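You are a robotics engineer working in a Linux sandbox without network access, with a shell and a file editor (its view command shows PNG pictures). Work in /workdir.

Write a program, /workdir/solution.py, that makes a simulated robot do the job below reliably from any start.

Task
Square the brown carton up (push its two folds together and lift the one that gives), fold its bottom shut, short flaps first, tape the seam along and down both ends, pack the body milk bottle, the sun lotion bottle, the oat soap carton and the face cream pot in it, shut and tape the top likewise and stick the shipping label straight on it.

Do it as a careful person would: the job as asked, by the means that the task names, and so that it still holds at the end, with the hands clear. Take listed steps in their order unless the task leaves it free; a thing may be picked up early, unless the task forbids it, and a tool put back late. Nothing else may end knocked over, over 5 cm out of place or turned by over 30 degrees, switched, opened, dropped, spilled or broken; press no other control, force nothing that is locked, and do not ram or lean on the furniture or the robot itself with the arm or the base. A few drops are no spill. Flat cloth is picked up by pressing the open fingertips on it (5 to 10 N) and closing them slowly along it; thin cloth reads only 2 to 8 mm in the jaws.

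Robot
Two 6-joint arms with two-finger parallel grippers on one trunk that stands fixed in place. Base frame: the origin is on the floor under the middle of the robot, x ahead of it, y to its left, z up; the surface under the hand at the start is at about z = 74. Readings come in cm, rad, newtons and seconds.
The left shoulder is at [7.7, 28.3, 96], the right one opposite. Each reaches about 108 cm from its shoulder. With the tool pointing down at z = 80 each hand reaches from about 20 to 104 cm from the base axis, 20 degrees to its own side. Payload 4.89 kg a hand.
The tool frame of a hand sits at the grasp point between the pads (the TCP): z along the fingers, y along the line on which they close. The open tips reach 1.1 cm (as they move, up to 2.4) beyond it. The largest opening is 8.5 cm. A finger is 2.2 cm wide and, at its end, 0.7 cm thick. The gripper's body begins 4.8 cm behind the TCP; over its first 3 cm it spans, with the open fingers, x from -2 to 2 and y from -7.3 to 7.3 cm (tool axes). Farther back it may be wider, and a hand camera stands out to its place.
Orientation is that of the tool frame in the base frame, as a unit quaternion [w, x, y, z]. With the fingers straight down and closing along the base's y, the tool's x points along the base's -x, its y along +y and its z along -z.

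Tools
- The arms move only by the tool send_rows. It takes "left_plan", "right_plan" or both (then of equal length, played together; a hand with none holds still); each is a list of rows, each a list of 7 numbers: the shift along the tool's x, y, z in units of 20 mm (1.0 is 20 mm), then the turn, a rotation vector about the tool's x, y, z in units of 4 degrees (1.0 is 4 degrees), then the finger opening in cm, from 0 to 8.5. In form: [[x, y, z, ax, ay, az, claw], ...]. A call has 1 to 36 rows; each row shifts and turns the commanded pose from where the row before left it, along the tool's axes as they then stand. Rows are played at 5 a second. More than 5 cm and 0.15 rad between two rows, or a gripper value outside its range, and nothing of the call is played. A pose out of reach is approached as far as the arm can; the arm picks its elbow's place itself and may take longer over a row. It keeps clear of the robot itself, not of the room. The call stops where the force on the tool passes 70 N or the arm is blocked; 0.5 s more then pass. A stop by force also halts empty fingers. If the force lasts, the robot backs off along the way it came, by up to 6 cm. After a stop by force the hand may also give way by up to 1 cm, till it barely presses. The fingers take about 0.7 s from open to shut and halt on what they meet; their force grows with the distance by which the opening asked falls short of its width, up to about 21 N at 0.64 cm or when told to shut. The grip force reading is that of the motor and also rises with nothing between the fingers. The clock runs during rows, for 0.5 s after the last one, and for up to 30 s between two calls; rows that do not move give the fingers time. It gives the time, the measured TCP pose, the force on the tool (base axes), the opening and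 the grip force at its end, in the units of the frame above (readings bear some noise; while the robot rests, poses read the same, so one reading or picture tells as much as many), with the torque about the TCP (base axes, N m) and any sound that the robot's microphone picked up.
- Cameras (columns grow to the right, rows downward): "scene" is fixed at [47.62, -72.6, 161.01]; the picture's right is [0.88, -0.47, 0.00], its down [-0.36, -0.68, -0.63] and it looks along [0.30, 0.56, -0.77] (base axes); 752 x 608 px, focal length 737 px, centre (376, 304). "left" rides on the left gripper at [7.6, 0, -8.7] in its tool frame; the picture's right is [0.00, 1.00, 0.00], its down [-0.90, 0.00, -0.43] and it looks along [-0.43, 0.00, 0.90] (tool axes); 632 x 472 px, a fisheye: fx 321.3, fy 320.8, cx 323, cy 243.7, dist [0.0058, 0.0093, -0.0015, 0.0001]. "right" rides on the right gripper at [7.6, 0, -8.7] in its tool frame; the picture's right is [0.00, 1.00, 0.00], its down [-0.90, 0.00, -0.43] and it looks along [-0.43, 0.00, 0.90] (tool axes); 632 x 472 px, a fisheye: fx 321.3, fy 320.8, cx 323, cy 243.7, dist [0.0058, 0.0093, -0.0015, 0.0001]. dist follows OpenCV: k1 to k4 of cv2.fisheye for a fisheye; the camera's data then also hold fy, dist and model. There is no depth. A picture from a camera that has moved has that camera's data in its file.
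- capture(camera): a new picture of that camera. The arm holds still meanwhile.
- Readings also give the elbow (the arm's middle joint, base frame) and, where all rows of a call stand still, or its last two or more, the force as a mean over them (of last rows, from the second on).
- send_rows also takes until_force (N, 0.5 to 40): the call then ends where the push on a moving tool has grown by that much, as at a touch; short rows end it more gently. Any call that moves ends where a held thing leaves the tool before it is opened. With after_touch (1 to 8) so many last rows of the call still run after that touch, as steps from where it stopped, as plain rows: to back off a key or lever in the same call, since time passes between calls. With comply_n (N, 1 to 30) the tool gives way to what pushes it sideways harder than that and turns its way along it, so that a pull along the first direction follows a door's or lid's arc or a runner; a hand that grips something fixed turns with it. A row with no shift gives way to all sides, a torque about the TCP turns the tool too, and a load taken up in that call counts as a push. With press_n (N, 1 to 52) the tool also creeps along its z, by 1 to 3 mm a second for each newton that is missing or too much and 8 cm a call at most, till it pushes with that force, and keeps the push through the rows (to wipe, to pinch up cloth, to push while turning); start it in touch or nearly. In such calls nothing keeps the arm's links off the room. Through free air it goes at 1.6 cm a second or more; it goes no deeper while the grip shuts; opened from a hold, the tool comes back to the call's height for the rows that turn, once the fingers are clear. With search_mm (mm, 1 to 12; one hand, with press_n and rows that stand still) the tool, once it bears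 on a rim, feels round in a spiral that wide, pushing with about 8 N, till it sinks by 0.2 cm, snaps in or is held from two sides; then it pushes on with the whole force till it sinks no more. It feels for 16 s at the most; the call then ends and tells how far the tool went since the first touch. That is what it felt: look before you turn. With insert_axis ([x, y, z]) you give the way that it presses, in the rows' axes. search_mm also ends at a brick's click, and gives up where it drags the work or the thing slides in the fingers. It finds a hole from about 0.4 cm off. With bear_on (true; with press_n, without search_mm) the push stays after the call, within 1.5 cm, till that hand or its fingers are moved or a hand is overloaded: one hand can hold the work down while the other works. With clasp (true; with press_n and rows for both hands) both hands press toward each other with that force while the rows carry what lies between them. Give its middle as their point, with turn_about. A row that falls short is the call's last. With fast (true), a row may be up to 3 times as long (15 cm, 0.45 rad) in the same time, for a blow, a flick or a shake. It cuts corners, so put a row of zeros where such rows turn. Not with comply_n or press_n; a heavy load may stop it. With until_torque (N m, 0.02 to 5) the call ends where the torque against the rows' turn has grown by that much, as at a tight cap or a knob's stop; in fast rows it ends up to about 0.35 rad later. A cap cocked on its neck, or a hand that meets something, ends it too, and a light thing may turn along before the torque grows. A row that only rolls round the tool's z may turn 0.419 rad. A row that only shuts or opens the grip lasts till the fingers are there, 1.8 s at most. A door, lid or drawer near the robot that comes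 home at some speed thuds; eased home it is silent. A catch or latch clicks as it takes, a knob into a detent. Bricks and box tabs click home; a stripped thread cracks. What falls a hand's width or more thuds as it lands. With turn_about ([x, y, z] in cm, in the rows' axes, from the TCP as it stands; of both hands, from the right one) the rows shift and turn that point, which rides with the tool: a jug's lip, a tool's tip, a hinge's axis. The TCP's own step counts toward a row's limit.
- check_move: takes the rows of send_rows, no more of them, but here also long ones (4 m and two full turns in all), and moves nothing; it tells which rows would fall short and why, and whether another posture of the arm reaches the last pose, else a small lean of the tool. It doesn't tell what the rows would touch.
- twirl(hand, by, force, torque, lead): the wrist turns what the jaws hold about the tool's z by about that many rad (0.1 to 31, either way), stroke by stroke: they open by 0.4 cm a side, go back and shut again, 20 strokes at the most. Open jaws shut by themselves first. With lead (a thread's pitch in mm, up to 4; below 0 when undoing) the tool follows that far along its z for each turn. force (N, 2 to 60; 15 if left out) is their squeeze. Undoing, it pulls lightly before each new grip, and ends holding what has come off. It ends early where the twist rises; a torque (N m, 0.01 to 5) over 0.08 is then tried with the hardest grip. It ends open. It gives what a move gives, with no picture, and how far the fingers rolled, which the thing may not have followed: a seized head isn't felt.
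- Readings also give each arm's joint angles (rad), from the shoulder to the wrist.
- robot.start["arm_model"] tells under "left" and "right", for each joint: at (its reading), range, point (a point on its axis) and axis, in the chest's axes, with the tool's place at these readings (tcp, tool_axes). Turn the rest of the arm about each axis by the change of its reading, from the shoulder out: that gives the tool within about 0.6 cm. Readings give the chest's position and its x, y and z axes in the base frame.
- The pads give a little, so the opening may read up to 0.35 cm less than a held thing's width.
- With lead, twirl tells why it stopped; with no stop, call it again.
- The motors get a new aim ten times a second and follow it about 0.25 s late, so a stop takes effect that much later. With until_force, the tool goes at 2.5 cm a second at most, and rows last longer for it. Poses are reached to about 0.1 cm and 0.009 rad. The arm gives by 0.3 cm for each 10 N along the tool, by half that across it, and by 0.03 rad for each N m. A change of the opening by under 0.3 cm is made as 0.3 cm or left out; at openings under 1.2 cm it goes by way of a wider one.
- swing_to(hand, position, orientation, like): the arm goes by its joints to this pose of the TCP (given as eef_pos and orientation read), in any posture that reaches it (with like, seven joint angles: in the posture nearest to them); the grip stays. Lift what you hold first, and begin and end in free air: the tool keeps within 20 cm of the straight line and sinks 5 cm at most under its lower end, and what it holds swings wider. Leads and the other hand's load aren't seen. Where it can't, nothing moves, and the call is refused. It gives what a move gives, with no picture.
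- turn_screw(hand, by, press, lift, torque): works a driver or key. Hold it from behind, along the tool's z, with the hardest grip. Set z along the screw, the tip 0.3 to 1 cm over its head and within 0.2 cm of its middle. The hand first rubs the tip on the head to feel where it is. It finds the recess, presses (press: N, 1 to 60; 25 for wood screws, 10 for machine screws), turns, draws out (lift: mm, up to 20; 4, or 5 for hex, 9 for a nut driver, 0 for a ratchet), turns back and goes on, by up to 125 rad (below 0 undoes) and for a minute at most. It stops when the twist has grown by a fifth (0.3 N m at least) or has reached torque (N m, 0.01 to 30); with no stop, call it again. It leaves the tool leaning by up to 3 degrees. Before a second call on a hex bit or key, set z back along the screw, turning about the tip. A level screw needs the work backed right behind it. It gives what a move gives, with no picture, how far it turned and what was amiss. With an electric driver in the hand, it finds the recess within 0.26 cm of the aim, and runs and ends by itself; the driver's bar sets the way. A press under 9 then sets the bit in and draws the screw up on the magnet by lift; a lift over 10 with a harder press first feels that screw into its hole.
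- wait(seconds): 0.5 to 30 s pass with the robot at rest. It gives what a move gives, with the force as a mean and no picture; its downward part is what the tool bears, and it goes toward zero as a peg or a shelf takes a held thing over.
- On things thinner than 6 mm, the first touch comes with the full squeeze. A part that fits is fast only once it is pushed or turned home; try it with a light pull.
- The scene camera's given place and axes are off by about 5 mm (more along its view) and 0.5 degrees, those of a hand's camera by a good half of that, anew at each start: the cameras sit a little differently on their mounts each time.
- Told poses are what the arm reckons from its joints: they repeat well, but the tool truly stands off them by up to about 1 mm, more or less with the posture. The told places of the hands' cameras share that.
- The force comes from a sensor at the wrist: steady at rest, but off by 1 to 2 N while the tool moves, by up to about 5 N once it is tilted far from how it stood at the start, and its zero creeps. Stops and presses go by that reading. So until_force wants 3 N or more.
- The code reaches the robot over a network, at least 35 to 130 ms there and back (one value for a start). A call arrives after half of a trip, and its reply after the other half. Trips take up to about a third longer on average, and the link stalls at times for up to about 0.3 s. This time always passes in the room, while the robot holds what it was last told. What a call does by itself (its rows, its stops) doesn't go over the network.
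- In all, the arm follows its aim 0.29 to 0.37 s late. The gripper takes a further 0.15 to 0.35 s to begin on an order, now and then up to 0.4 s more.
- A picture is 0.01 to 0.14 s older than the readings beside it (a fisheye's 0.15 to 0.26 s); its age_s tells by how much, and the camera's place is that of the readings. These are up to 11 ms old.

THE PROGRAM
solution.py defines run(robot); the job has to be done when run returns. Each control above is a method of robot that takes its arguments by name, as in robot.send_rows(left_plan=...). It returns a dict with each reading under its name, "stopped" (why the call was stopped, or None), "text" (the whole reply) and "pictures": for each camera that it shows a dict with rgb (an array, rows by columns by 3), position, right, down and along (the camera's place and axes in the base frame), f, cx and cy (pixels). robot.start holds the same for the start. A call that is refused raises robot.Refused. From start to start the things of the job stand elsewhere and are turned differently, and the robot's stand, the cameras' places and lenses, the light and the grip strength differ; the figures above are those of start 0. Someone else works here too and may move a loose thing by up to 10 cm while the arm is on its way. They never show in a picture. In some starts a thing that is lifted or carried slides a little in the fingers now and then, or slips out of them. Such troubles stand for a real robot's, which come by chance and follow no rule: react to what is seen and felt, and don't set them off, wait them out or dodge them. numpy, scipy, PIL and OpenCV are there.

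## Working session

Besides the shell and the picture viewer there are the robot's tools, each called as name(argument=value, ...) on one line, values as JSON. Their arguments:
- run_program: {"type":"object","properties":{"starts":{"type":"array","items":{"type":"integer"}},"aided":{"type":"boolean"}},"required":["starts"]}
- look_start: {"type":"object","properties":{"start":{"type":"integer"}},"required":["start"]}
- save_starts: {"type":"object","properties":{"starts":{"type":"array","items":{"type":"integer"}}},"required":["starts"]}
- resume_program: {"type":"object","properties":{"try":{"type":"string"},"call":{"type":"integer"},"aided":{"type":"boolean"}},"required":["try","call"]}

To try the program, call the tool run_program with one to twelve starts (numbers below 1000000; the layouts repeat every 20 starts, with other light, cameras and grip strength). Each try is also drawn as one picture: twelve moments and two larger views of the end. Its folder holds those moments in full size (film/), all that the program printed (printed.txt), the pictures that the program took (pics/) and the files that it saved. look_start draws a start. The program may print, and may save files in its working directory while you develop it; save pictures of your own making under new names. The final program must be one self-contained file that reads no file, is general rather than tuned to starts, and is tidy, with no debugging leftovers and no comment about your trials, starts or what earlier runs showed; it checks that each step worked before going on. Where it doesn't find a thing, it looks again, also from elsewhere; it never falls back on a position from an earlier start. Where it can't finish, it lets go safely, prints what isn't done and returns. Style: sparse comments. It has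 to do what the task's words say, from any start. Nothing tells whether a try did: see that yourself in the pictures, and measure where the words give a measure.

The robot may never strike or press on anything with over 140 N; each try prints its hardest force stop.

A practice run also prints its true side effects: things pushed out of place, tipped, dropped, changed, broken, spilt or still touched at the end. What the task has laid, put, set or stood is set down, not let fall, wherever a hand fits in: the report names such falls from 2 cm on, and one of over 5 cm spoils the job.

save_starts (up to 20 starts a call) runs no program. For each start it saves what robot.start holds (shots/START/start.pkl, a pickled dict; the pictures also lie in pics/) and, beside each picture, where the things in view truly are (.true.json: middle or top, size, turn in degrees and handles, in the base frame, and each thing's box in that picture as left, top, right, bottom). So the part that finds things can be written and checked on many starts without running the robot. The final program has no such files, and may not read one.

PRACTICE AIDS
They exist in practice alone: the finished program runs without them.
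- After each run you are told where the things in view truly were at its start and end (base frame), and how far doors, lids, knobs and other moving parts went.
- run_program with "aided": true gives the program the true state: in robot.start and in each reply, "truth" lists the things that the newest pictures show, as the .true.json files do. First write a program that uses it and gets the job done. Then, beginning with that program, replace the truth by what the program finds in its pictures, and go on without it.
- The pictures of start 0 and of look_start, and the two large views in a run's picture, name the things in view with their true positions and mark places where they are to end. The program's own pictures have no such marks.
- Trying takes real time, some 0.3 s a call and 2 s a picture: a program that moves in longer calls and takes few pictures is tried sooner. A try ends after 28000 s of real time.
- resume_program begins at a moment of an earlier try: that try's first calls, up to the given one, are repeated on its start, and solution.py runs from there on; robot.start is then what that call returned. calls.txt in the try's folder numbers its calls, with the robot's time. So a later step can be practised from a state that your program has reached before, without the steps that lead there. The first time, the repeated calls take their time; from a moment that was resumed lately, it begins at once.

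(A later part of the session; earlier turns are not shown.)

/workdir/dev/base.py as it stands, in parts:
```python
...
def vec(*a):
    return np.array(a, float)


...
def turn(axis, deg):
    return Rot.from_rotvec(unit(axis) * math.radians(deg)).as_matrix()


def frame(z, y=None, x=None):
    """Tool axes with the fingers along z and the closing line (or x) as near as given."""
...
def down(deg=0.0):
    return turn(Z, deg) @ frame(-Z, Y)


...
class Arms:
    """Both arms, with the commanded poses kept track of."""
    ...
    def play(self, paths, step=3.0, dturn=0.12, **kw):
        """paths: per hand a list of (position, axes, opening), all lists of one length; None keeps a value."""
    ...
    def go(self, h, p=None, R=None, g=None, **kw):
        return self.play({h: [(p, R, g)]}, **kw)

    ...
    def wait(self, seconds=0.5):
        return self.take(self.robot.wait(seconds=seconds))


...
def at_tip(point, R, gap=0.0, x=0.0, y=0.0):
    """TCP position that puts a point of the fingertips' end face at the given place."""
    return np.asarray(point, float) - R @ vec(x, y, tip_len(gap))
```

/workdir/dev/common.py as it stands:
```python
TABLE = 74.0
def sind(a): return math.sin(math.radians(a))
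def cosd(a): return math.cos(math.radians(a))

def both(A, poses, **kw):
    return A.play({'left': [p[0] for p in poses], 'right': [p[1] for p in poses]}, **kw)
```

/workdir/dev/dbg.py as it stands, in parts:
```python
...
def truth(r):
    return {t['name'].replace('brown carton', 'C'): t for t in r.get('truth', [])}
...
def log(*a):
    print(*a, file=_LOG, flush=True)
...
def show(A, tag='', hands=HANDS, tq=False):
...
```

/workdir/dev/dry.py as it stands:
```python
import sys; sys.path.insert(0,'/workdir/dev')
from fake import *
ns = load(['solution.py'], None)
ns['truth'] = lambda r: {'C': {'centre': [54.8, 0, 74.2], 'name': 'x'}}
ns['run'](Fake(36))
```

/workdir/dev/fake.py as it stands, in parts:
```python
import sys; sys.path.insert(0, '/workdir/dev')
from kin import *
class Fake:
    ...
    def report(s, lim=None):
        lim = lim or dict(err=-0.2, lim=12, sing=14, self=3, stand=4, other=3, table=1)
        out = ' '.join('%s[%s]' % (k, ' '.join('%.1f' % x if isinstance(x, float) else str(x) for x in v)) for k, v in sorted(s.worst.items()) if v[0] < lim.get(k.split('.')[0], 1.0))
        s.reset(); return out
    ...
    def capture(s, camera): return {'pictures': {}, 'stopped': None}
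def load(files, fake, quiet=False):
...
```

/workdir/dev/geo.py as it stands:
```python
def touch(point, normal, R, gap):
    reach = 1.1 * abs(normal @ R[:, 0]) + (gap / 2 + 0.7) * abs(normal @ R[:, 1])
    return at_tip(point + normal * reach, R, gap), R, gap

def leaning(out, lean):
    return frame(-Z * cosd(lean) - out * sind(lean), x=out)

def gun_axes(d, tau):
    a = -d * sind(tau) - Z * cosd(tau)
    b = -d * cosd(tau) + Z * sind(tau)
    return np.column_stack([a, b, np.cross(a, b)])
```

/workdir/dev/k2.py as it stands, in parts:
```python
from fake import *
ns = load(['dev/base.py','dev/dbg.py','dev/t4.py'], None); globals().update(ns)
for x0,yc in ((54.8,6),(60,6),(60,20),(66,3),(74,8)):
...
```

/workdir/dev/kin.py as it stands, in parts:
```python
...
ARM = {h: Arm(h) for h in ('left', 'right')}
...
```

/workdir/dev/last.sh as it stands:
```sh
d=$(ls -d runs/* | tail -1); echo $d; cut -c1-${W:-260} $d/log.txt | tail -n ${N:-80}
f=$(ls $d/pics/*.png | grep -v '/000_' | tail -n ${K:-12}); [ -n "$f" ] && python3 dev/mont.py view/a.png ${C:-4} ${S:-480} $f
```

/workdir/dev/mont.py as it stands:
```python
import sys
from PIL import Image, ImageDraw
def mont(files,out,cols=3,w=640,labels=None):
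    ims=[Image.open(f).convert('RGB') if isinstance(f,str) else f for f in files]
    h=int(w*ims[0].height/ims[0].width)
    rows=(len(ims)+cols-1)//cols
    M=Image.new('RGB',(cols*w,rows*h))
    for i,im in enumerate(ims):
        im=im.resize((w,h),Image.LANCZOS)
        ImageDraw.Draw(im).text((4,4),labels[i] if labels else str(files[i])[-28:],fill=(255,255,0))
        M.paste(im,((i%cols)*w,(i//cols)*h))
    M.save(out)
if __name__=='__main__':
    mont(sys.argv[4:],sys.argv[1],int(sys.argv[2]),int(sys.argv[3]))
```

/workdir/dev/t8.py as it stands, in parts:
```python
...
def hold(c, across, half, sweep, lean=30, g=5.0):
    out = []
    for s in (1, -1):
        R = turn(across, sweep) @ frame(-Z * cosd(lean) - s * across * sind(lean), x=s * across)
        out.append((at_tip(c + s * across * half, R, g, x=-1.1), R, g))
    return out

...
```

```bash
cd /workdir; cat > /tmp/d.py <<'EOF'
import sys; sys.path.insert(0,'/workdir/dev')
from fake import *
g = load(['dev/base.py','dev/dbg.py','dev/common.py','dev/geo.py','dev/t8.py'], None); globals().update({k:v for k,v in g.items() if k not in ('load',)})
Tg = turn(Y,-30)@down(0); tp = vec(-20.6,3.45,-.15)
for psi in (20,30):
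 for H in (10.85,):
  for xc,yc,edge in ((56,0,36),(60,0,36),(63,0,36),(63,5,45),(66,0,50),(70,0,57),(73,5,57),(73,-3,57)):
    F = Fake(edge); A = Arms(F)
    d = vec(-cosd(psi), sind(psi), 0); n = np.cross(d, Z); c = vec(xc, yc, 74)
    def gp(s, z, tau):
        G = gun_axes(d, tau); return (c + d * s + (H + z) * Z + G @ tp, G @ Tg, 0)
    A.go('right', vec(55,-31,105), Tg)
    A.go('left', *touch(c+d*8+H*Z, Z, leaning(d,25), 7)); F.report()
    A.play({'right':[gp(-16,8,0), gp(-14,-6,0), gp(-11,-6,0), gp(-11,1,15), gp(-4,1,20)]}); r1=F.report()
    A.go('left', *touch(c+n*6+H*Z, Z, leaning(n,30), 5)); F.report()
    A.play({'right':[gp(4,1,35), gp(10.5,.5,55), gp(13.6,-1.5,60), gp(12,-6,60), gp(16,-6,55), gp(16,6,30)]})
    print(psi,H,xc,yc,'|',r1,'|',F.report())
for xc,yc in ((58,0),(63,0),(72,3)):
    F = Fake(36); A = Arms(F); psi=20
    d = vec(-cosd(psi), sind(psi), 0); n = np.cross(d, Z); c = vec(xc, yc, 74)
    both(A,[hold(c+28*Z,n,14,-45)]); F.report()
    both(A,[hold(c+12.6*Z,n,10,-45),hold(c+12.6*Z,n,7.4,-45)]+[hold(c+19*Z,n,7.4,s) for s in range(-45,46,15)]+[hold(c+6*Z,n,7.4,45),hold(c+6*Z,n,10,45)]); print(xc,F.report())
print(np.degrees(ARM['left'].lim))
EOF
python3 /tmp/d.py
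```

```text
20 10.85 56 0 |  | stand.r[3.9 w2]
20 10.85 60 0 |  | stand.r[3.9 w2]
20 10.85 63 0 |  | stand.r[3.9 w2]
20 10.85 63 5 |  | stand.r[4.0 w2]
20 10.85 66 0 |  | 
20 10.85 70 0 |  | 
20 10.85 73 5 |  | 
20 10.85 73 -3 |  | 
30 10.85 56 0 |  | 
30 10.85 60 0 |  | 
30 10.85 63 0 |  | stand.r[4.0 w2]
30 10.85 63 5 |  | 
30 10.85 66 0 |  | 
30 10.85 70 0 |  | 
30 10.85 73 5 |  | 
30 10.85 73 -3 |  | 
58 
63 
72 err.l[-8.0] lim.l[10.4 3]
[[-170.  170.]
 [ -95.  112.]
 [   2.  164.]
 [ -66.  273.]
 [-170.  170.]
 [-175.  175.]]
```

```bash
cd /workdir; cat >> dev/geo.py <<'EOF'

def hold(c, across, half, sweep, lean=30, g=5.0):
    out = []
    for s in (1, -1):
        R = turn(across, sweep) @ frame(-Z * cosd(lean) - s * across * sind(lean), x=s * across)
        out.append((at_tip(c + s * across * half, R, g, x=-1.1), R, g))
    return out
EOF
cat > dev/t18.py <<'EOF'
def tip(A, c, e, n, half, lift):
    top = max(c[2], e[2]) + lift
    up = lambda p, z: vec(p[0], p[1], z)
    both(A, [hold(up(c, 104), n, half + 3, -60), hold(c, n, half + 3, -60)]); show(A, 'beside')
    both(A, [hold(c, n, half - 0.45, -60)], step=0.6); show(A, 'clasp')
    both(A, [hold(up(c + (e - c) * k / 6, top), n, half - 0.45, -60 + 15 * k) for k in range(7)], step=1.5); show(A, 'tip')
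    both(A, [hold(e + Z, n, half - 0.45, 30), hold(e, n, half - 0.45, 30)], step=0.8); show(A, 'set')
    both(A, [hold(e, n, half + 3, 30), hold(up(e, 100), n, half + 4, 10)]); show(A, 'free')

def run(robot):
    A = Arms(robot)
    c = vec(59.25, 0.55, TABLE); psi = 19
    d = vec(-cosd(psi), sind(psi), 0); n = np.cross(d, Z)
    A.go('right', vec(65, -22, 112), down(60))
    e = vec(62, 0, TABLE)
    tip(A, c + 12.65 * Z, e + 11.35 * Z, n, 7.85, 5)
    robot.capture(camera='left')
    tip(A, e + 11.35 * Z + d * 1.0, e + 6.5 * Z, n, 7.85, 4.5)
    robot.capture(camera='left')
    T = truth(A.last); log(T['C'], T.get('C back wall'))
    H = 10.3
    def spread(phi, r=5.0, off=0.0):
        P = []
        for o in (n, -n):
            nor = -(o * cosd(phi) + Z * sind(phi))
            P.append(touch(e + o * 7.68 + H * Z + r * (Z * cosd(phi) - o * sind(phi)) + nor * (0.18 + off), nor, leaning(o, 10), 5.0))
        return P
    both(A, [spread(0, 12, 1.6), spread(0, 5.5, 1.6)]); show(A, 'inside')
    for ps in ((-10, -30), (-50, -70), (-90,), (-100,), (-110,)):
        both(A, [spread(p) for p in ps], step=1.0); show(A, 'spread %d' % ps[-1])
    A.wait(4); show(A, 'held')
    both(A, [spread(p) for p in (-90, -70, -50, -30)] + [spread(-20, 6, 1), spread(-10, 14, 1)], step=1.2); A.wait(); show(A, 'off')
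    robot.capture(camera='left'); robot.capture(camera='scene')
    A.wait()
EOF
cat dev/base.py dev/dbg.py dev/common.py dev/geo.py dev/t18.py > solution.py; python3 dev/dry.py
```

```text
  beside: 
  clasp: 
  tip: 
  set: 
  free: 
  beside: 
  clasp: 
  tip: 
  set: 
  free: 
  inside: other[1.3 box box]
  spread -30: other[2.9 box box]
  spread -70: 
  spread -90: 
  spread -100: 
  spread -110: 
  held: 
  off: 
```

```bash
cd /workdir; sed -i 's/leaning(o, 10), 5.0/leaning(o, 15), 5.0/' dev/t18.py; cat dev/base.py dev/dbg.py dev/common.py dev/geo.py dev/t18.py > solution.py
```

```text
(no output)
```

resume_program(try="022_start8", call=110, aided=true)

```text
start 8: the program ran to its end; ended at 340 s after 25 calls; force stops 0; side effects: none; picture: runs/023_start8/film.png
truly, at the start (base frame, cm): brown carton middle [54.8, 6.2, 74.2], turned -90.0 degrees; body milk bottle middle [70.2, 44.4, 75.7], turned -35.0 degrees; brown carton inside top [50.3, 6.2, 81.8], turned -90.0 degrees; sun lotion bottle middle [77.1, 39.6, 75.7], turned -35.0 degrees; oat soap carton middle [62.2, 32.8, 75.9], turned -35.0 degrees; face cream pot middle [69.1, 28.0, 76.4], turned -35.0 degrees; shipping label middle [56.3, -44.0, 81.5], turned -90.0 degrees; brown carton back wall middle [54.8, -8.8, 75.1], turned to 178.0 degrees (shut 90.0, open 0.0); brown carton right wall middle [54.8, -12.3, 74.4], turned to 2.0 degrees (shut 90.0, open 0.0); brown carton back top flap middle [63.7, -8.8, 75.1], turned to 0.0 degrees (shut 90.0, open 0.0); brown carton back bottom flap middle [45.9, -8.8, 75.1], turned to 0.0 degrees (shut 90.0, open 0.0); brown carton right top flap middle [63.3, -12.3, 74.4], turned to -0.0 degrees (shut 90.0, open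 0.0); brown carton right bottom flap middle [46.3, -12.3, 74.4], turned to -0.0 degrees (shut 90.0, open 0.0); yellow kit tray middle [69.9, 36.6, 74.9], turned -35.0 degrees; red tape gun middle [56.8, -29.5, 76.9], turned 0.0 degrees; brown carton front top flap middle [63.7, 6.2, 74.2], turned to 0.0 degrees (shut 90.0, open 0.0)
truly, at the end (base frame, cm): brown carton middle [59.7, -7.7, 79.2], turned 161.0 degrees; body milk bottle middle [70.2, 44.4, 75.7], turned -35.0 degrees; brown carton inside top [62.2, -0.4, 74.8], turned 161.0 degrees; sun lotion bottle middle [77.1, 39.6, 75.7], turned -35.0 degrees; oat soap carton middle [62.2, 32.8, 75.9], turned -35.0 degrees; face cream pot middle [69.1, 28.0, 76.4], turned -35.0 degrees; shipping label middle [56.3, -44.0, 81.5], turned -90.0 degrees; brown carton back top flap middle [65.3, 10.2, 86.2], turned to -60.8 degrees (shut 90.0, open 0.0); brown carton front top flap middle [58.6, -10.9, 86.1], turned to -62.6 degrees (shut 90.0, open 0.0); brown carton right top flap middle [51.4, 3.3, 87.7], turned to 0.1 degrees (shut 90.0, open 0.0); brown carton left top flap middle [72.6, -4.0, 87.7], turned to -0.0 degrees (shut 90.0, open 0.0); brown carton back wall middle [64.2, 7.0, 79.2], turned to 92.1 degrees (shut 90.0, open 0.0); brown carton right wall middle [51.4, 3.3, 79.2], turned to 87.9 degrees (shut 90.0, open 0.0); brown carton left wall middle [72.6, -4.0, 79.2], turned to 87.9 degrees (shut 90.0, open 0.0); brown carton front bottom flap middle [61.0, -4.1, 74.2], turned to 90.3 degrees (shut 90.0, open 0.0); brown carton back bottom flap middle [63.0, 3.4, 74.2], turned to 90.1 degrees (shut 90.0, open 0.0)
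truly, parts that move: brown carton back wall turns from 90 (shut) to 0 (open) degrees: 178 at the start, 91.9 to 178 on the way, 92.1 at the end; brown carton right wall turns from 90 (shut) to 0 (open) degrees: 2 at the start, 2 to 87.9 on the way, 87.9 at the end; brown carton back top flap turns from 90 (shut) to 0 (open) degrees: 0 at the start, -105.5 to 1.4 on the way, -60.8 at the end; brown carton back bottom flap turns from 90 (shut) to 0 (open) degrees: 0 at the start, 0 to 90.4 on the way, 90.1 at the end; brown carton right top flap turns from 90 (shut) to 0 (open) degrees: -0 at the start, -0 to 0.1 on the way, 0.1 at the end; brown carton right bottom flap turns from 90 (shut) to 0 (open) degrees: -0 at the start, -0 to 91.3 on the way, 90 at the end; brown carton front top flap turns from 90 (shut) to 0 (open) degrees: 0 at the start, -108.6 to 0 on the way, -62.6 at the end; brown carton left bottom flap turns from 90 (shut) to 0 (open) degrees: 93.6 at the start, 90.5 to 93.6 on the way, 90.5 at the end
```

```bash
cd /workdir; C=4 S=470 W=240 sh dev/last.sh
```

```text
runs/023_start8
289 beside: l(62.6 13.0 87.3) F(0.5 2.3 0.2) g5.0 r(54.1 -11.2 87.2) F(1.6 -0.5 -0.5) g5.0 W88 Fb90 Bb90 Lb94 Rb91 C(56.6 -6.6 86.6)-19/90 
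291 clasp: l(61.6 10.2 87.3) F(4.5 14.8 -1.5) g5.0 r(55.1 -8.3 87.2) F(-3.2 -13.3 0.1) g5.0 W88 Fb90 Bb90 Lb94 Rb91 C(56.6 -6.5 86.6)-19/90 
297 tip: l(66.0 9.1 92.7) F(3.8 11.4 0.2) g5.0 r(59.5 -9.4 92.6) F(-4.1 -11.6 -0.8) g5.0 W88 Fb90 Bb90 Lb92 Rb90 C(59.7 -7.2 91.7)55/90 
299 set: l(66.0 9.0 86.7) F(4.1 10.1 7.7) g5.1 r(59.4 -9.5 86.3) F(-5.4 -13.6 2.0) g5.1 W88 Fb90 Bb90 Lb92 Rb90 C(59.6 -7.3 85.5)71/88 
301 free: l(66.8 13.0 101.2) F(-1.1 0.1 1.3) g5.0 r(57.7 -13.2 101.1) F(0.6 0.0 -1.0) g5.0 W88 Fb90 Bb90 Lb92 Rb90 C(59.6 -7.3 85.3)71/88 
306 beside: l(64.3 12.8 86.0) F(1.2 3.8 -0.5) g5.0 r(55.9 -11.5 85.8) F(0.9 -1.0 -0.5) g5.0 W88 Fb90 Bb90 Lb92 Rb90 C(59.6 -7.3 85.3)71/88 
308 clasp: l(63.3 10.0 86.0) F(4.2 15.8 -0.1) g5.0 r(57.0 -8.6 85.9) F(-1.8 -13.6 1.9) g5.1 W88 Fb90 Bb90 Lb92 Rb90 C(59.7 -7.3 85.5)69/89 
313 tip: l(65.8 9.1 91.0) F(2.3 12.3 1.6) g5.0 r(59.5 -9.5 90.8) F(-2.6 -12.4 -1.9) g5.1 W88 Fb90 Bb90 Lb91 Rb90 C(59.8 -7.3 88.5)160/89 
316 set: l(65.8 9.2 81.6) F(1.6 11.4 2.9) g5.0 r(59.5 -9.4 81.5) F(-2.0 -11.3 0.6) g5.1 W88 Fb90 Bb90 Lb91 Rb90 C(59.8 -7.3 79.2)160/89 
319 free: l(66.7 13.0 101.1) F(0.0 0.1 0.3) g5.0 r(57.6 -13.2 101.1) F(0.5 0.1 -0.7) g5.0 W88 Fb90 Bb90 C(59.8 -7.3 79.2)160/90 
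{'name': 'brown carton', 'centre': [59.8, -7.3, 79.2], 'size': [22.0, 10.1, 0.4], 'yaw': 160.0, 'tilt': 90, 'foot_top_z': [74.2, 84.3]} {'name': 'brown carton back wall', 'centre': [64.6, 7.3, 79.2], 'moves': 'turns', 'axis': [0.0, 0.0, -1.
321 inside: l(63.8 5.1 91.8) F(-0.8 0.8 -0.1) g5.0 r(60.2 -5.1 91.6) F(0.2 -0.3 -0.4) g5.0 W88 Fb90 Bb90 Lb91 C(59.8 -7.3 79.2)160/90 
323 spread -30: l(65.1 8.9 91.2) F(-5.3 -7.4 1.1) g5.0 r(58.9 -8.9 91.1) F(4.3 7.5 -0.8) g5.0 W88 Fb90 Bb90 Lb90 Ft-26 Bt-29 C(59.7 -7.6 79.2)161/90 
325 spread -70: l(66.1 11.8 89.0) F(-2.1 -4.8 4.3) g5.0 r(57.9 -11.8 88.8) F(1.4 4.9 3.3) g5.0 W88 Fb90 Bb90 Lb90 Ft-68 Bt-69 C(59.7 -7.7 79.2)161/90 
326 spread -90: l(66.4 12.5 86.9) F(0.2 -2.9 5.1) g5.0 r(57.7 -12.4 86.8) F(0.9 3.0 4.5) g5.0 W88 Fb90 Bb90 Lb90 Ft-90 Bt-88 C(59.7 -7.7 79.2)161/90 
327 spread -100: l(66.3 12.5 85.9) F(-1.3 -1.1 4.7) g5.0 r(57.7 -12.4 85.8) F(-0.2 1.7 4.6) g5.0 W88 Fb90 Bb90 Lb90 Ft-100 Bt-98 C(59.7 -7.7 79.2)161/90 
328 spread -110: l(66.3 12.3 85.1) F(0.1 1.0 5.8) g5.0 r(57.8 -12.3 85.1) F(-0.4 0.5 7.0) g5.0 W88 Fb90 Bb90 Lb90 Ft-108 Bt-105 C(59.7 -7.7 79.2)161/90 
333 held: l(66.3 12.3 85.1) F(0.0 0.8 5.6) g5.0 r(57.8 -12.3 85.0) F(-0.1 0.8 6.7) g5.0 W88 Fb90 Bb90 Lb90 Ft-109 Bt-106 C(59.7 -7.7 79.2)161/90 
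338 off: l(64.8 8.0 100.4) F(0.4 -0.1 0.6) g5.0 r(59.3 -8.0 100.3) F(0.2 0.1 -0.9) g5.0 W88 Fb90 Bb90 Lb90 Ft-63 Bt-61 C(59.7 -7.7 79.2)161/90 
```

View /workdir/view/a.png

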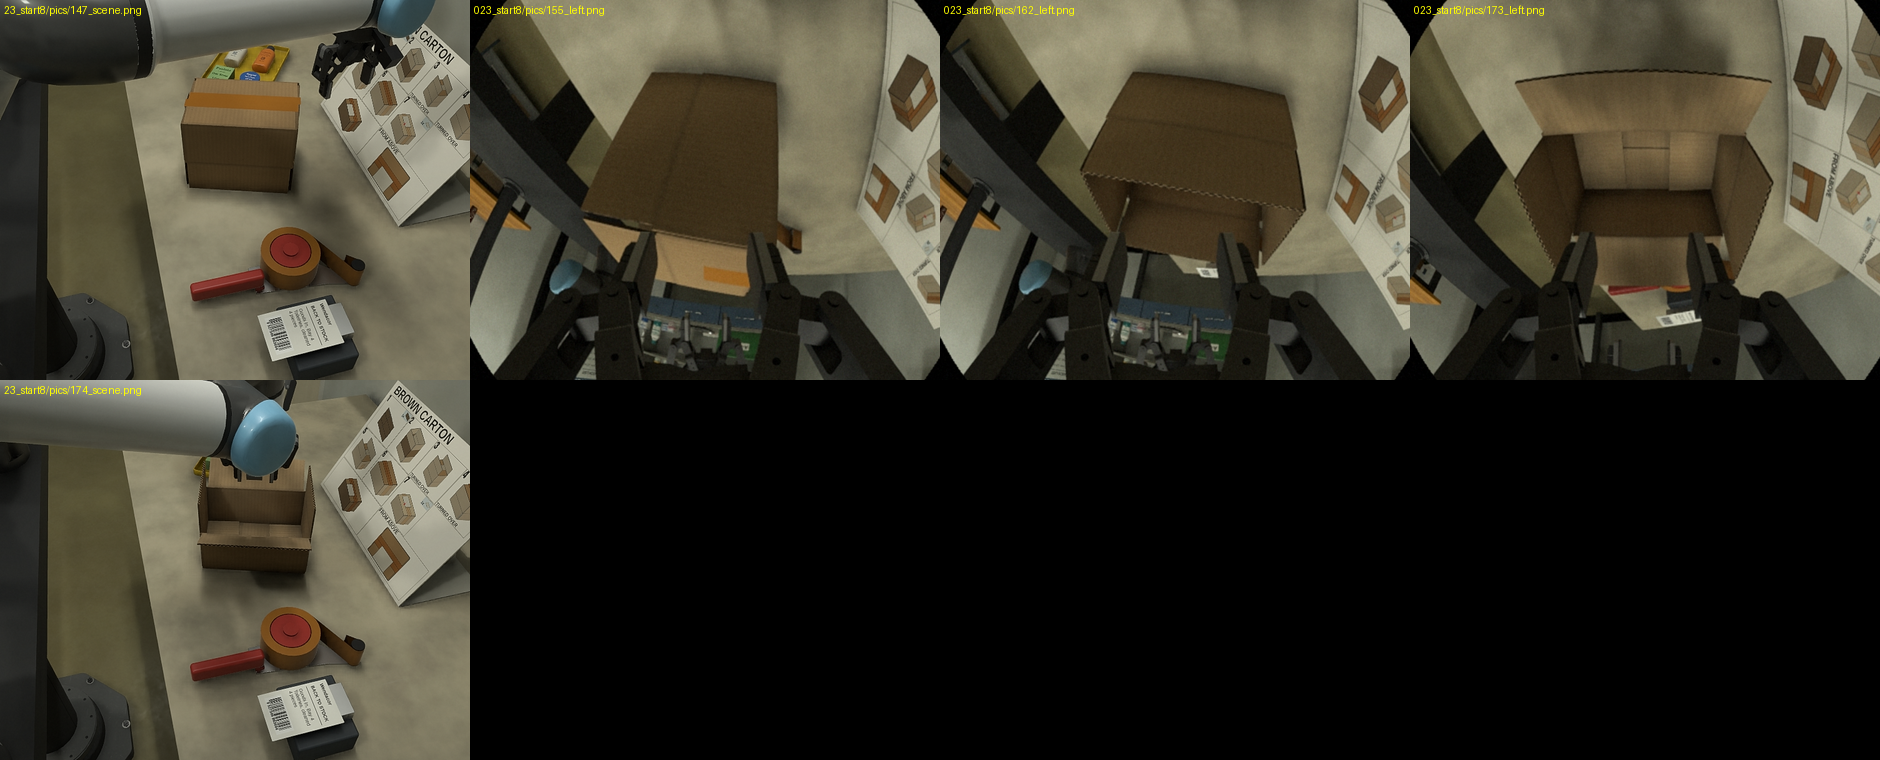

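```bash
cd /workdir; tail -2 runs/023_start8/calls.txt; cat > dev/t19.py <<'EOF'
def run(robot):
    A = Arms(robot)
    psi = 19; d = vec(-cosd(psi), sind(psi), 0); n = np.cross(d, Z); c = vec(62.0, -0.35, TABLE)
    A.go('right', vec(55, -35, 110), down(0))
    items = [('body milk bottle', (70.2, 44.4), 4.6, 0.6, 2.8, -1.2), ('sun lotion bottle', (77.1, 39.6), 4.6, 0.6, -2.8, -1.2), ('oat soap carton', (62.2, 32.8), 5.5, 0, 0, -2.15), ('face cream pot', (69.1, 28.0), 5.4, 0, 0, -2.15)]
    Rp = frame(-Z, x=n)
    for name, xy, w, off, s, nn in items:
        R = down(-125)
        p = vec(*xy, 0) - R[:, 0] * off
        pot = 'pot' in name
        zt = 75.9 if pot else 75.1
        T = lambda P, z, R, g: (at_tip(vec(P[0], P[1], z), R, w), R, g)
        A.play({'left': [(vec(*A.aim['left'][0][:2], 102), None, None), T(p, 98, R, w + 2), T(p, 88, R, w + 2)]}); A.wait(); robot.capture(camera='left')
        A.play({'left': [T(p, zt + 3, R, w + 2)]}); A.play({'left': [T(p, zt, R, w + 2)]}, step=1); show(A, 'at', ['left'])
        A.play({'left': [T(p, zt, R, w - 0.7)] * 2}); show(A, 'grip', ['left']); log(A.state['left_grip_force'])
        q = c + d * s + n * nn
        A.play({'left': [T(p, 95.5, R, w - .7), T(q, 95.5, Rp, w - .7)]}); A.wait(); show(A, 'over', ['left']); robot.capture(camera='left')
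        floor = 77.35 if pot else 74.5
        A.play({'left': [T(q, floor + zt - 74.4 + 1.5, Rp, w - .7)]}, step=2); show(A, 'in', ['left'])
        A.play({'left': [T(q, floor + zt - 74.4 - 0.8, Rp, w - .7)]}, step=0.3, until_force=3); show(A, 'down', ['left'])
        A.play({'left': [(None, None, w + 1.2)] * 2})
        if s:
            e = np.sign(s) * d; q0 = c + n * -0.6
            A.play({'left': [T(q, 79, Rp, w + 1.2), T(q0 - e * 1.6, 79, Rp, 0), T(q0 - e * 1.6, 79, Rp, 0), T(q0 - e * 1.6, 76.2, Rp, 0)]}, step=1.2); show(A, 'behind', ['left'])
            A.play({'left': [T(q0 + e * 2.0, 76.2, Rp, 0)] + [T(q0 + e * 2.0, 76.2, Rp, g) for g in (1, 2, 3, 4, 5, 6, 6, 6)]}, step=0.6); show(A, 'pushed', ['left'])
            A.play({'left': [T(q0 + e * 1, 77, Rp, 6)]})
        A.play({'left': [T(c - n * 2, 96, Rp, w + 1.2)]}); A.wait(); robot.capture(camera='left'); show(A, 'out', ['left'])
        t = truth(A.last)[name]; v = np.array(t['centre']) - c; log(name, 's %.1f n %.1f z %.1f' % (v @ d, v @ n, v[2]), t['yaw'], t['tilt'])
    A.wait()
EOF
cat dev/base.py dev/dbg.py dev/common.py dev/geo.py dev/t19.py > solution.py
```

```text
134 338.5 s capture
135 339.6 s wait
```

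resume_program(try="023_start8", call=135, aided=true)

```text
start 8: the program ran to its end; ended at 469 s after 68 calls; force stops 0; side effects: none; picture: runs/024_start8/film.png
truly, at the start (base frame, cm): brown carton middle [54.8, 6.2, 74.2], turned -90.0 degrees; body milk bottle middle [70.2, 44.4, 75.7], turned -35.0 degrees; brown carton inside top [50.3, 6.2, 81.8], turned -90.0 degrees; sun lotion bottle middle [77.1, 39.6, 75.7], turned -35.0 degrees; oat soap carton middle [62.2, 32.8, 75.9], turned -35.0 degrees; face cream pot middle [69.1, 28.0, 76.4], turned -35.0 degrees; shipping label middle [56.3, -44.0, 81.5], turned -90.0 degrees; brown carton back wall middle [54.8, -8.8, 75.1], turned to 178.0 degrees (shut 90.0, open 0.0); brown carton right wall middle [54.8, -12.3, 74.4], turned to 2.0 degrees (shut 90.0, open 0.0); brown carton back top flap middle [63.7, -8.8, 75.1], turned to 0.0 degrees (shut 90.0, open 0.0); brown carton back bottom flap middle [45.9, -8.8, 75.1], turned to 0.0 degrees (shut 90.0, open 0.0); brown carton right top flap middle [63.3, -12.3, 74.4], turned to -0.0 degrees (shut 90.0, open 0.0); brown carton right bottom flap middle [46.3, -12.3, 74.4], turned to -0.0 degrees (shut 90.0, open 0.0); yellow kit tray middle [69.9, 36.6, 74.9], turned -35.0 degrees; red tape gun middle [56.8, -29.5, 76.9], turned 0.0 degrees; brown carton front top flap middle [63.7, 6.2, 74.2], turned to 0.0 degrees (shut 90.0, open 0.0)
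truly, at the end (base frame, cm): brown carton middle [59.1, -7.4, 79.2], turned 161.0 degrees; body milk bottle middle [55.1, 1.2, 76.0], turned -16.0 degrees; brown carton inside top [61.6, -0.2, 74.8], turned 161.0 degrees; sun lotion bottle middle [69.4, -3.4, 76.1], turned -18.0 degrees; oat soap carton middle [61.3, -2.4, 75.9], turned -19.0 degrees; face cream pot middle [68.3, 34.0, 76.4], turned -41.0 degrees; shipping label middle [56.3, -44.0, 81.5], turned -90.0 degrees; brown carton left top flap middle [72.0, -3.8, 87.7], turned to -1.4 degrees (shut 90.0, open 0.0); brown carton front top flap middle [58.0, -10.6, 86.1], turned to -62.4 degrees (shut 90.0, open 0.0); brown carton right top flap middle [50.8, 3.6, 87.7], turned to 0.1 degrees (shut 90.0, open 0.0); brown carton back top flap middle [64.7, 10.4, 86.2], turned to -60.5 degrees (shut 90.0, open 0.0); brown carton back wall middle [63.6, 7.3, 79.2], turned to 92.1 degrees (shut 90.0, open 0.0); brown carton left wall middle [71.9, -3.7, 79.2], turned to 87.9 degrees (shut 90.0, open 0.0); brown carton right wall middle [50.8, 3.6, 79.2], turned to 87.9 degrees (shut 90.0, open 0.0); brown carton front bottom flap middle [60.4, -3.8, 74.2], turned to 90.2 degrees (shut 90.0, open 0.0); brown carton left bottom flap middle [68.3, -2.6, 74.6], turned to 89.9 degrees (shut 90.0, open 0.0)
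truly, parts that move: brown carton back wall turns from 90 (shut) to 0 (open) degrees: 178 at the start, 92.1 to 178 on the way, 92.1 at the end; brown carton right wall turns from 90 (shut) to 0 (open) degrees: 2 at the start, 2 to 87.9 on the way, 87.9 at the end; brown carton back top flap turns from 90 (shut) to 0 (open) degrees: 0 at the start, -105.5 to 1.6 on the way, -60.5 at the end; brown carton back bottom flap turns from 90 (shut) to 0 (open) degrees: 0 at the start, 0 to 90.3 on the way, 90 at the end; brown carton right top flap turns from 90 (shut) to 0 (open) degrees: -0 at the start, -0 to 0.1 on the way, 0.1 at the end; brown carton right bottom flap turns from 90 (shut) to 0 (open) degrees: -0 at the start, -0 to 91.2 on the way, 89.9 at the end; brown carton front top flap turns from 90 (shut) to 0 (open) degrees: 0 at the start, -108.6 to 0 on the way, -62.4 at the end; brown carton front bottom flap turns from 90 (shut) to 0 (open) degrees: 90.4 at the start, 90.2 to 90.4 on the way, 90.2 at the end
```

```bash
cd /workdir; C=6 S=320 W=200 sh dev/last.sh | sed 's/W88 //; s/Fb90 Bb90 //'
```

```text
runs/024_start8
351 at: l(69.9 43.9 77.2) F(0.3 -0.4 1.3) g6.6 Bb90 Rb90 Ft-63 Bt-61 C(59.7 -7.7 79.2)161/90 
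354 grip: l(69.9 43.9 77.2) F(0.2 -0.2 1.4) g4.6 Bb90 Rb90 Ft-63 Bt-61 C(59.7 -7.7 79.2)161/90 
37.2
360 over: l(58.9 -0.5 97.6) F(0.6 0.5 0.0) g4.6 Rb90 Ft-63 Bt-61 C(59.7 -7.7 79.2)161/90 
363 in: l(58.9 -0.6 78.8) F(0.1 0.0 0.5) g4.6 Lb90 Rb90 Ft-63 C(59.7 -7.7 79.2)161/90 
365 down: l(58.9 -0.6 77.5) F(0.0 -0.3 1.9) g4.6 Lb90 Rb90 Ft-63 C(59.7 -7.7 79.2)161/90 ['stopped in row 7 (left hand): the force on the tool changed by as much']
370 behind: l(63.3 -1.4 78.3) F(0.3 0.2 1.3) g0.0 Lb90 Rb90 Ft-63 C(59.7 -7.7 79.2)161/90 
375 pushed: l(60.0 -0.3 78.3) F(1.3 -0.0 0.7) g6.0 Lb90 Rb90 Ft-62 Bt-61 C(57.7 -7.1 79.2)161/90 
379 out: l(61.2 -2.3 98.1) F(0.3 -0.7 1.2) g5.7 Lb90 Ft-62 Bt-61 C(57.7 -7.1 79.2)161/90 
body milk bottle s 8.2 n -0.9 z 2.1 -13.0 90
389 at: l(76.7 39.1 77.3) F(1.1 -0.6 1.6) g6.6 Bb90 Lb90 Ft-62 Bt-61 C(57.7 -7.1 79.2)161/90 
391 grip: l(76.7 39.1 77.3) F(0.9 -0.6 1.6) g4.6 Bb90 Lb90 Ft-62 Bt-61 C(57.7 -7.1 79.2)161/90 
37.5
397 over: l(64.1 -2.5 97.5) F(0.3 1.0 -0.2) g4.6 Lb90 Ft-62 Bt-61 C(57.7 -7.1 79.2)161/90 
400 in: l(64.2 -2.4 78.7) F(0.3 -0.4 0.2) g4.6 Lb90 Rb90 Ft-62 Bt-61 C(58.1 -7.2 79.2)161/90 
402 down: l(64.2 -2.4 77.7) F(0.4 -0.3 1.4) g4.6 Lb90 Rb90 Ft-62 Bt-61 C(58.2 -7.2 79.2)161/90 ['stopped in row 6 (left hand): the force on the tool changed by as much']
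407 behind: l(60.3 -0.4 78.4) F(-0.2 0.8 0.8) g0.0 Lb90 Rb90 Ft-62 Bt-61 C(58.2 -7.2 79.2)161/90 
411 pushed: l(63.6 -1.6 78.3) F(-0.5 -0.0 1.3) g6.0 Lb90 Rb90 Ft-62 Bt-60 C(59.1 -7.4 79.2)161/90 
415 out: l(61.4 -2.3 98.1) F(0.8 0.6 0.3) g5.7 Lb90 Ft-62 Bt-60 C(59.1 -7.4 79.2)161/90 
sun lotion bottle s -8.0 n -0.5 z 2.1 -18.0 90
424 at: l(62.2 32.8 77.2) F(0.8 0.3 0.9) g7.5 Wr88 Bb90 Rb90 Ft-62 Bt-60 C(59.1 -7.4 79.2)161/90 
426 grip: l(62.2 32.8 77.2) F(1.0 0.4 0.9) g5.5 Wr88 Bb90 Rb90 Ft-62 Bt-60 C(59.1 -7.4 79.2)161/90 
41.8
432 over: l(61.3 -2.5 97.4) F(0.1 -0.2 -0.7) g5.5 Lb90 Ft-62 Bt-60 C(59.1 -7.4 79.2)161/90 
435 in: l(61.3 -2.4 78.6) F(0.0 0.0 -0.2) g5.5 Lb90 Rb90 Ft-62 C(59.1 -7.4 79.2)161/90 
437 down: l(61.3 -2.4 77.1) F(0.5 -0.2 2.1) g5.5 Lb90 Rb90 Ft-62 C(59.1 -7.4 79.2)161/90 ['stopped in row 7 (left hand): the force on the tool changed by as much']
442 out: l(61.4 -2.2 98.0) F(0.1 -0.4 0.4) g6.7 Fb90 Lb90 Ft-62 Bt-60 C(59.1 -7.4 79.2)161/90 
oat soap carton s -0.0 n -2.2 z 1.9 -19.0 0
451 at: l(69.0 28.0 78.0) F(0.5 0.1 0.9) g7.4 Lb90 Rb90 Bt-60 C(59.1 -7.4 79.2)161/90 
452 grip: l(69.0 28.0 78.0) F(0.2 0.0 0.9) g4.7 Lb90 Rb90 Bt-60 C(59.1 -7.4 79.2)161/90 
0.1
458 over: l(61.3 -2.4 97.6) F(0.9 0.3 0.6) g4.7 Lb90 Ft-62 Bt-60 C(59.1 -7.4 79.2)161/90 
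460 in: l(61.3 -2.4 82.4) F(-0.1 0.3 1.2) g4.7 Lb90 Rb90 Ft-62 C(59.1 -7.4 79.2)161/90 
463 down: l(61.3 -2.4 80.1) F(0.0 -0.3 0.9) g4.7 Lb90 Rb90 Ft-62 C(59.1 -7.4 79.2)161/90 
468 out: l(61.4 -2.2 98.1) F(0.4 -0.6 -0.4) g6.6 Fb90 Lb90 Ft-62 Bt-60 C(59.1 -7.4 79.2)161/90 
face cream pot s 5.2 n 34.5 z 2.4 -41.0 0
```

View /workdir/view/a.png

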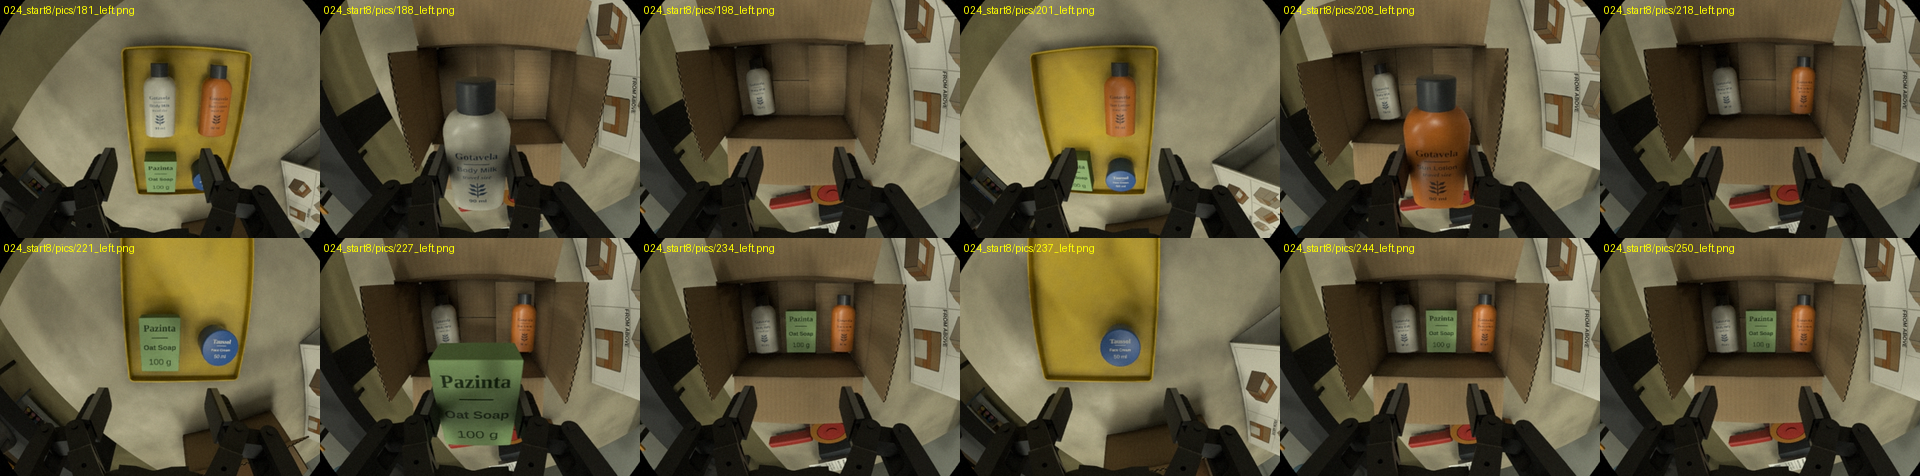

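```bash
cd /workdir; tail -1 runs/024_start8/calls.txt; cat > dev/t20.py <<'EOF'
def run(robot):
    A = Arms(robot)
    psi = 19; d = vec(-cosd(psi), sind(psi), 0); n = np.cross(d, Z); c = vec(61.35, -0.05, TABLE)
    Rp = frame(-Z, x=n); R = down(-125); w = 5.4; p = vec(68.3, 34, 0); q = c - n * 2.15
    T = lambda P, z, R, g: (at_tip(vec(P[0], P[1], z), R, w), R, g)
    A.play({'left': [T(p, 96, R, w + 2), T(p, 79, R, w + 2), T(p, 75.9, R, w + 2), T(p, 75.9, R, w - .7), T(p, 75.9, R, w - .7)]}); show(A, 'grip', ['left'])
    A.play({'left': [T(p, 95.5, R, w - .7), T(q, 95.5, Rp, w - .7), T(q, 80.5, Rp, w - .7)]})
    A.play({'left': [T(q, 78, Rp, w - .7)]}, step=0.3, until_force=3); show(A, 'down', ['left'])
    A.play({'left': [(None, None, w + 1.2)] * 2 + [T(q, 96, Rp, w + 1.2)]}); A.wait(); robot.capture(camera='left')
    H = 10.3
    def push(out, half, h, phi, r, lean, g, off=0.0):
        P = []
        for o in (out, -out):
            nor = o * cosd(phi) + Z * sind(phi)
            P.append(touch(c + o * half + h * Z + r * (Z * cosd(phi) - o * sind(phi)) + nor * (0.18 + off), nor, leaning(o, lean), g))
        return P
    S = lambda phi, r=5.0, off=0.0: push(d, 11.18, H - 0.4, phi, r, 8, 0.0, off)
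    a = S(0, 12, 1.2)
    both(A, [(a[0], (vec(68, -25, 102), down(80), 0)), a, S(0, 5, 1.2), S(0)]); show(A, 'outside')
    both(A, [S(p) for p in range(15, 91, 15)], step=1.2); show(A, 'short 90')
    for p in (110, 130, 140, 146):
        both(A, [S(p, 4.6)], step=0.8); show(A, 'short %d' % p)
    A.wait(10)
    both(A, [S(110, 4.6), S(85, 4.6), S(85, 4.6, 3)], step=1.2); show(A, 'short off')
    both(A, [S(85, 4.6, 11)]); show(A, 'short off')
    L = lambda phi, r=5.0, off=0.0: push(n, 7.68, H, phi, r, 28, 5.0, off)
    def under(m, z):
        return [(at_tip(c + o * m + (H + z) * Z, leaning(o, 28), 5.0, x=-1.1), leaning(o, 28), 5.0) for o in (n, -n)]
    both(A, [under(15.5, 11), under(15.5, 1.8)]); show(A, 'outside')
    both(A, [under(12.3, 2.3)], step=0.8); show(A, 'under')
    both(A, [L(-28, 3.9), L(-10, 4.5)], step=0.8); show(A, 'under')
    for ps in ((10, 20), (35, 50), (65, 80), (90,), (97,)):
        both(A, [L(p) for p in ps], step=1.0); show(A, 'long %d' % ps[-1])
    A.wait(6); show(A, 'held')
    both(A, [L(p) for p in (75, 60, 45, 30)] + [L(30, 5, 3)], step=1.2); A.wait(); show(A, 'long off')
    robot.capture(camera='left'); T = truth(A.last); log(T['C'], T.get('C back wall'))
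    Tg = turn(Y, -30) @ down(0); tp = vec(-20.3, 3.45, 0)
    A.play({'right': [(vec(55, -31, 104), Tg, 5)]}); A.wait(); robot.capture(camera='right'); log(truth(A.last).get('red tape gun'))
    A.wait()
EOF
cat dev/base.py dev/dbg.py dev/common.py dev/geo.py dev/t20.py > solution.py; python3 dev/dry.py 2>&1 | grep -v ': $'
```

```text
203 468.9 s wait
  down: other[-0.6 w2 link]
  outside: other[-0.6 w2 link]
```

resume_program(try="024_start8", call=203, aided=true)

```text
start 8: the program ran to its end; ended at 549 s after 31 calls; force stops 0; side effects: none; picture: runs/025_start8/film.png
truly, at the start (base frame, cm): brown carton middle [54.8, 6.2, 74.2], turned -90.0 degrees; body milk bottle middle [70.2, 44.4, 75.7], turned -35.0 degrees; brown carton inside top [50.3, 6.2, 81.8], turned -90.0 degrees; sun lotion bottle middle [77.1, 39.6, 75.7], turned -35.0 degrees; oat soap carton middle [62.2, 32.8, 75.9], turned -35.0 degrees; face cream pot middle [69.1, 28.0, 76.4], turned -35.0 degrees; shipping label middle [56.3, -44.0, 81.5], turned -90.0 degrees; brown carton back wall middle [54.8, -8.8, 75.1], turned to 178.0 degrees (shut 90.0, open 0.0); brown carton right wall middle [54.8, -12.3, 74.4], turned to 2.0 degrees (shut 90.0, open 0.0); brown carton back top flap middle [63.7, -8.8, 75.1], turned to 0.0 degrees (shut 90.0, open 0.0); brown carton back bottom flap middle [45.9, -8.8, 75.1], turned to 0.0 degrees (shut 90.0, open 0.0); brown carton right top flap middle [63.3, -12.3, 74.4], turned to -0.0 degrees (shut 90.0, open 0.0); brown carton right bottom flap middle [46.3, -12.3, 74.4], turned to -0.0 degrees (shut 90.0, open 0.0); yellow kit tray middle [69.9, 36.6, 74.9], turned -35.0 degrees; red tape gun middle [56.8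, -29.5, 76.9], turned 0.0 degrees; brown carton front top flap middle [63.7, 6.2, 74.2], turned to 0.0 degrees (shut 90.0, open 0.0)
truly, at the end (base frame, cm): brown carton middle [59.3, -7.1, 79.2], turned 161.0 degrees; shipping label middle [56.3, -44.0, 81.5], turned -90.0 degrees; brown carton back top flap middle [63.0, 5.0, 86.9], turned to 46.5 degrees (shut 90.0, open 0.0); brown carton back wall middle [63.9, 7.6, 79.2], turned to 91.5 degrees (shut 90.0, open 0.0); brown carton right top flap middle [54.6, 2.7, 84.1], turned to 87.9 degrees (shut 90.0, open 0.0); brown carton left top flap middle [68.5, -2.2, 84.1], turned to 87.9 degrees (shut 90.0, open 0.0); brown carton front top flap middle [60.1, -4.5, 87.0], turned to 45.3 degrees (shut 90.0, open 0.0); brown carton back bottom flap middle [62.7, 4.0, 74.2], turned to 90.0 degrees (shut 90.0, open 0.0); brown carton right wall middle [51.0, 3.9, 79.2], turned to 88.5 degrees (shut 90.0, open 0.0); brown carton left wall middle [72.2, -3.3, 79.2], turned to 88.5 degrees (shut 90.0, open 0.0); brown carton front bottom flap middle [60.5, -3.4, 74.2], turned to 90.0 degrees (shut 90.0, open 0.0); red tape gun middle [56.9, -29.2, 76.9], turned 0.0 degrees; label feeder middle [58.8, -44.0, 77.7], turned -90.0 degrees; yellow kit tray middle [69.9, 36.6, 74.9], turned -35.0 degrees; leaflet middle [94.8, -4.0, 87.3], turned -90.0 degrees
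truly, parts that move: brown carton back wall turns from 90 (shut) to 0 (open) degrees: 178 at the start, 91.5 to 178 on the way, 91.5 at the end; brown carton right wall turns from 90 (shut) to 0 (open) degrees: 2 at the start, 2 to 88.5 on the way, 88.5 at the end; brown carton back top flap turns from 90 (shut) to 0 (open) degrees: 0 at the start, -60.8 to 90.3 on the way, 46.5 at the end; brown carton back bottom flap turns from 90 (shut) to 0 (open) degrees: 0 at the start, 0 to 90.1 on the way, 90 at the end; brown carton right top flap turns from 90 (shut) to 0 (open) degrees: -0 at the start, -0 to 142.8 on the way, 87.9 at the end; brown carton right bottom flap turns from 90 (shut) to 0 (open) degrees: -0 at the start, -0 to 90 on the way, 89.7 at the end; brown carton front top flap turns from 90 (shut) to 0 (open) degrees: 0 at the start, -62.6 to 90.3 on the way, 45.3 at the end; brown carton left top flap turns from 90 (shut) to 0 (open) degrees: -0 at the start, -1.5 to 141.8 on the way, 87.9 at the end
```

```bash
cd /workdir; K=3 C=3 S=632 W=230 sh dev/last.sh | sed 's/W88 //; s/Fb90 Bb90 //; s/Lb90 //; s/Rb90 //'; tail -1 runs/025_start8/calls.txt
```

```text
runs/025_start8
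476 grip: l(68.2 34.0 77.9) F(0.7 -0.3 1.0) g5.4 Wr88 Bb90 Ft-62 Bt-60 C(59.1 -7.4 79.2)161/90 
484 down: l(60.7 -2.2 80.9) F(0.5 0.0 1.4) g5.4 Ft-62 C(59.1 -7.4 79.2)161/90 ['stopped in row 8 (left hand): the force on the tool changed by as much']
495 outside: l(49.2 4.2 91.3) F(0.0 0.7 1.2) g0.0 r(73.5 -4.2 91.4) F(1.0 -0.6 -0.3) g0.0 Ft-62 Bt-60 C(59.1 -7.4 79.2)161/90 
498 short 90: l(55.1 2.1 86.8) F(-1.4 1.2 5.4) g0.0 r(67.6 -2.2 87.0) F(2.8 -1.0 4.0) g0.0 Ft-62 Bt-60 Lt85 Rt86 C(59.1 -7.4 79.2)161/90 
500 short 110: l(55.0 2.1 85.7) F(3.2 0.2 5.5) g0.0 r(67.8 -2.2 85.6) F(-3.7 0.1 3.6) g0.0 Ft-62 Bt-60 Lt106 Rt104 C(59.1 -7.4 79.2)161/90 
501 short 130: l(54.5 2.3 84.4) F(1.4 0.7 5.5) g0.0 r(68.3 -2.4 84.5) F(-0.9 0.6 4.5) g0.0 Lt124 Rt125 C(59.1 -7.4 79.2)161/90 
502 short 140: l(54.2 2.4 83.8) F(2.1 0.2 5.1) g0.0 r(68.6 -2.5 83.8) F(-1.5 0.2 4.2) g0.0 Lt135 Rt136 C(59.1 -7.4 79.2)161/90 
503 short 146: l(54.0 2.5 83.3) F(3.0 -1.1 4.4) g0.0 r(68.8 -2.6 83.5) F(-1.3 1.2 3.9) g0.0 Lt141 Rt143 C(59.1 -7.4 79.2)161/90 
516 short off: l(54.6 2.3 90.0) F(1.4 0.6 0.2) g0.0 r(68.1 -2.4 90.0) F(0.0 -0.2 -0.9) g0.0 Ft-62 Bt-60 Lt86 Rt86 C(59.1 -7.4 79.2)161/90 
517 short off: l(53.9 2.5 97.9) F(0.0 0.0 0.2) g0.0 r(68.8 -2.6 98.0) F(0.0 -0.6 -0.8) g0.0 Ft-62 Bt-60 Lt86 Rt86 C(59.1 -7.4 79.2)161/90 
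522 outside: l(67.1 16.4 87.4) F(-0.1 0.0 1.0) g5.0 r(55.7 -16.6 87.5) F(0.6 0.1 -0.5) g5.0 Wr88 Ft-62 Bt-60 Lt86 Rt86 C(59.1 -7.4 79.2)161/90 
523 under: l(66.1 13.4 87.9) F(1.4 1.4 0.5) g5.0 r(56.6 -13.5 88.0) F(0.6 -1.5 -0.8) g5.0 Wr88 Ft-51 Bt-50 Lt86 Rt86 C(59.2 -7.3 79.2)161/90 
526 under: l(64.9 10.1 90.3) F(0.4 2.2 -2.0) g5.0 r(57.8 -10.2 90.4) F(-0.5 -2.3 -3.2) g5.0 Ft-3 Bt-24 Lt86 Rt86 C(59.2 -7.5 79.2)161/86 
527 long 20: l(64.0 7.4 91.2) F(1.6 3.5 -0.8) g5.0 r(58.8 -7.5 91.2) F(0.6 -2.2 -0.4) g5.0 Ft17 Bt22 Lt86 Rt86 C(59.3 -7.1 79.2)161/90 
529 long 50: l(63.1 4.9 89.8) F(1.6 4.0 1.3) g5.0 r(59.6 -4.9 89.8) F(-2.0 -2.8 1.1) g5.0 Ft46 Bt51 Lt88 Rt88 C(59.3 -7.1 79.2)161/90 
531 long 80: l(62.8 3.7 87.8) F(2.4 5.6 5.9) g5.0 r(60.0 -3.7 87.9) F(-1.9 -3.4 6.0) g5.1 Ft73 Bt76 Lt89 Rt89 C(59.3 -7.1 79.2)161/90 
532 long 90: l(62.6 3.5 87.2) F(1.9 4.5 6.7) g5.0 r(60.1 -3.6 87.2) F(-0.7 -2.5 6.5) g5.1 Ft84 Bt85 Lt90 Rt90 C(59.3 -7.1 79.2)161/90 
533 long 97: l(62.6 3.5 86.8) F(-0.8 3.4 8.3) g5.0 r(60.1 -3.5 86.8) F(-1.4 -3.1 8.3) g5.1 Ft90 Bt90 Lt90 Rt90 C(59.3 -7.1 79.2)161/90 
539 held: l(62.7 3.5 86.8) F(-0.9 3.3 8.4) g5.0 r(60.1 -3.5 86.8) F(-1.5 -3.4 8.4) g5.1 Ft90 Bt90 Lt90 Rt90 C(59.3 -7.1 79.2)161/90 
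543 long off: l(64.5 8.9 92.3) F(-0.4 0.1 0.1) g5.0 r(58.2 -9.0 92.4) F(0.4 0.0 -0.7) g5.0 Ft45 Bt46 Lt88 Rt88 C(59.3 -7.1 79.2)161/90 
{'name': 'brown carton', 'centre': [59.3, -7.1, 79.2], 'size': [22.0, 10.1, 0.4], 'yaw': 161.0, 'tilt': 90, 'foot_top_z': [74.2, 84.3]} {'name': 'brown carton back wall', 'centre': [63.9, 7.6, 79.2], 'moves': 'turns', 'axis': [0.0
None
234 548.7 s wait
```

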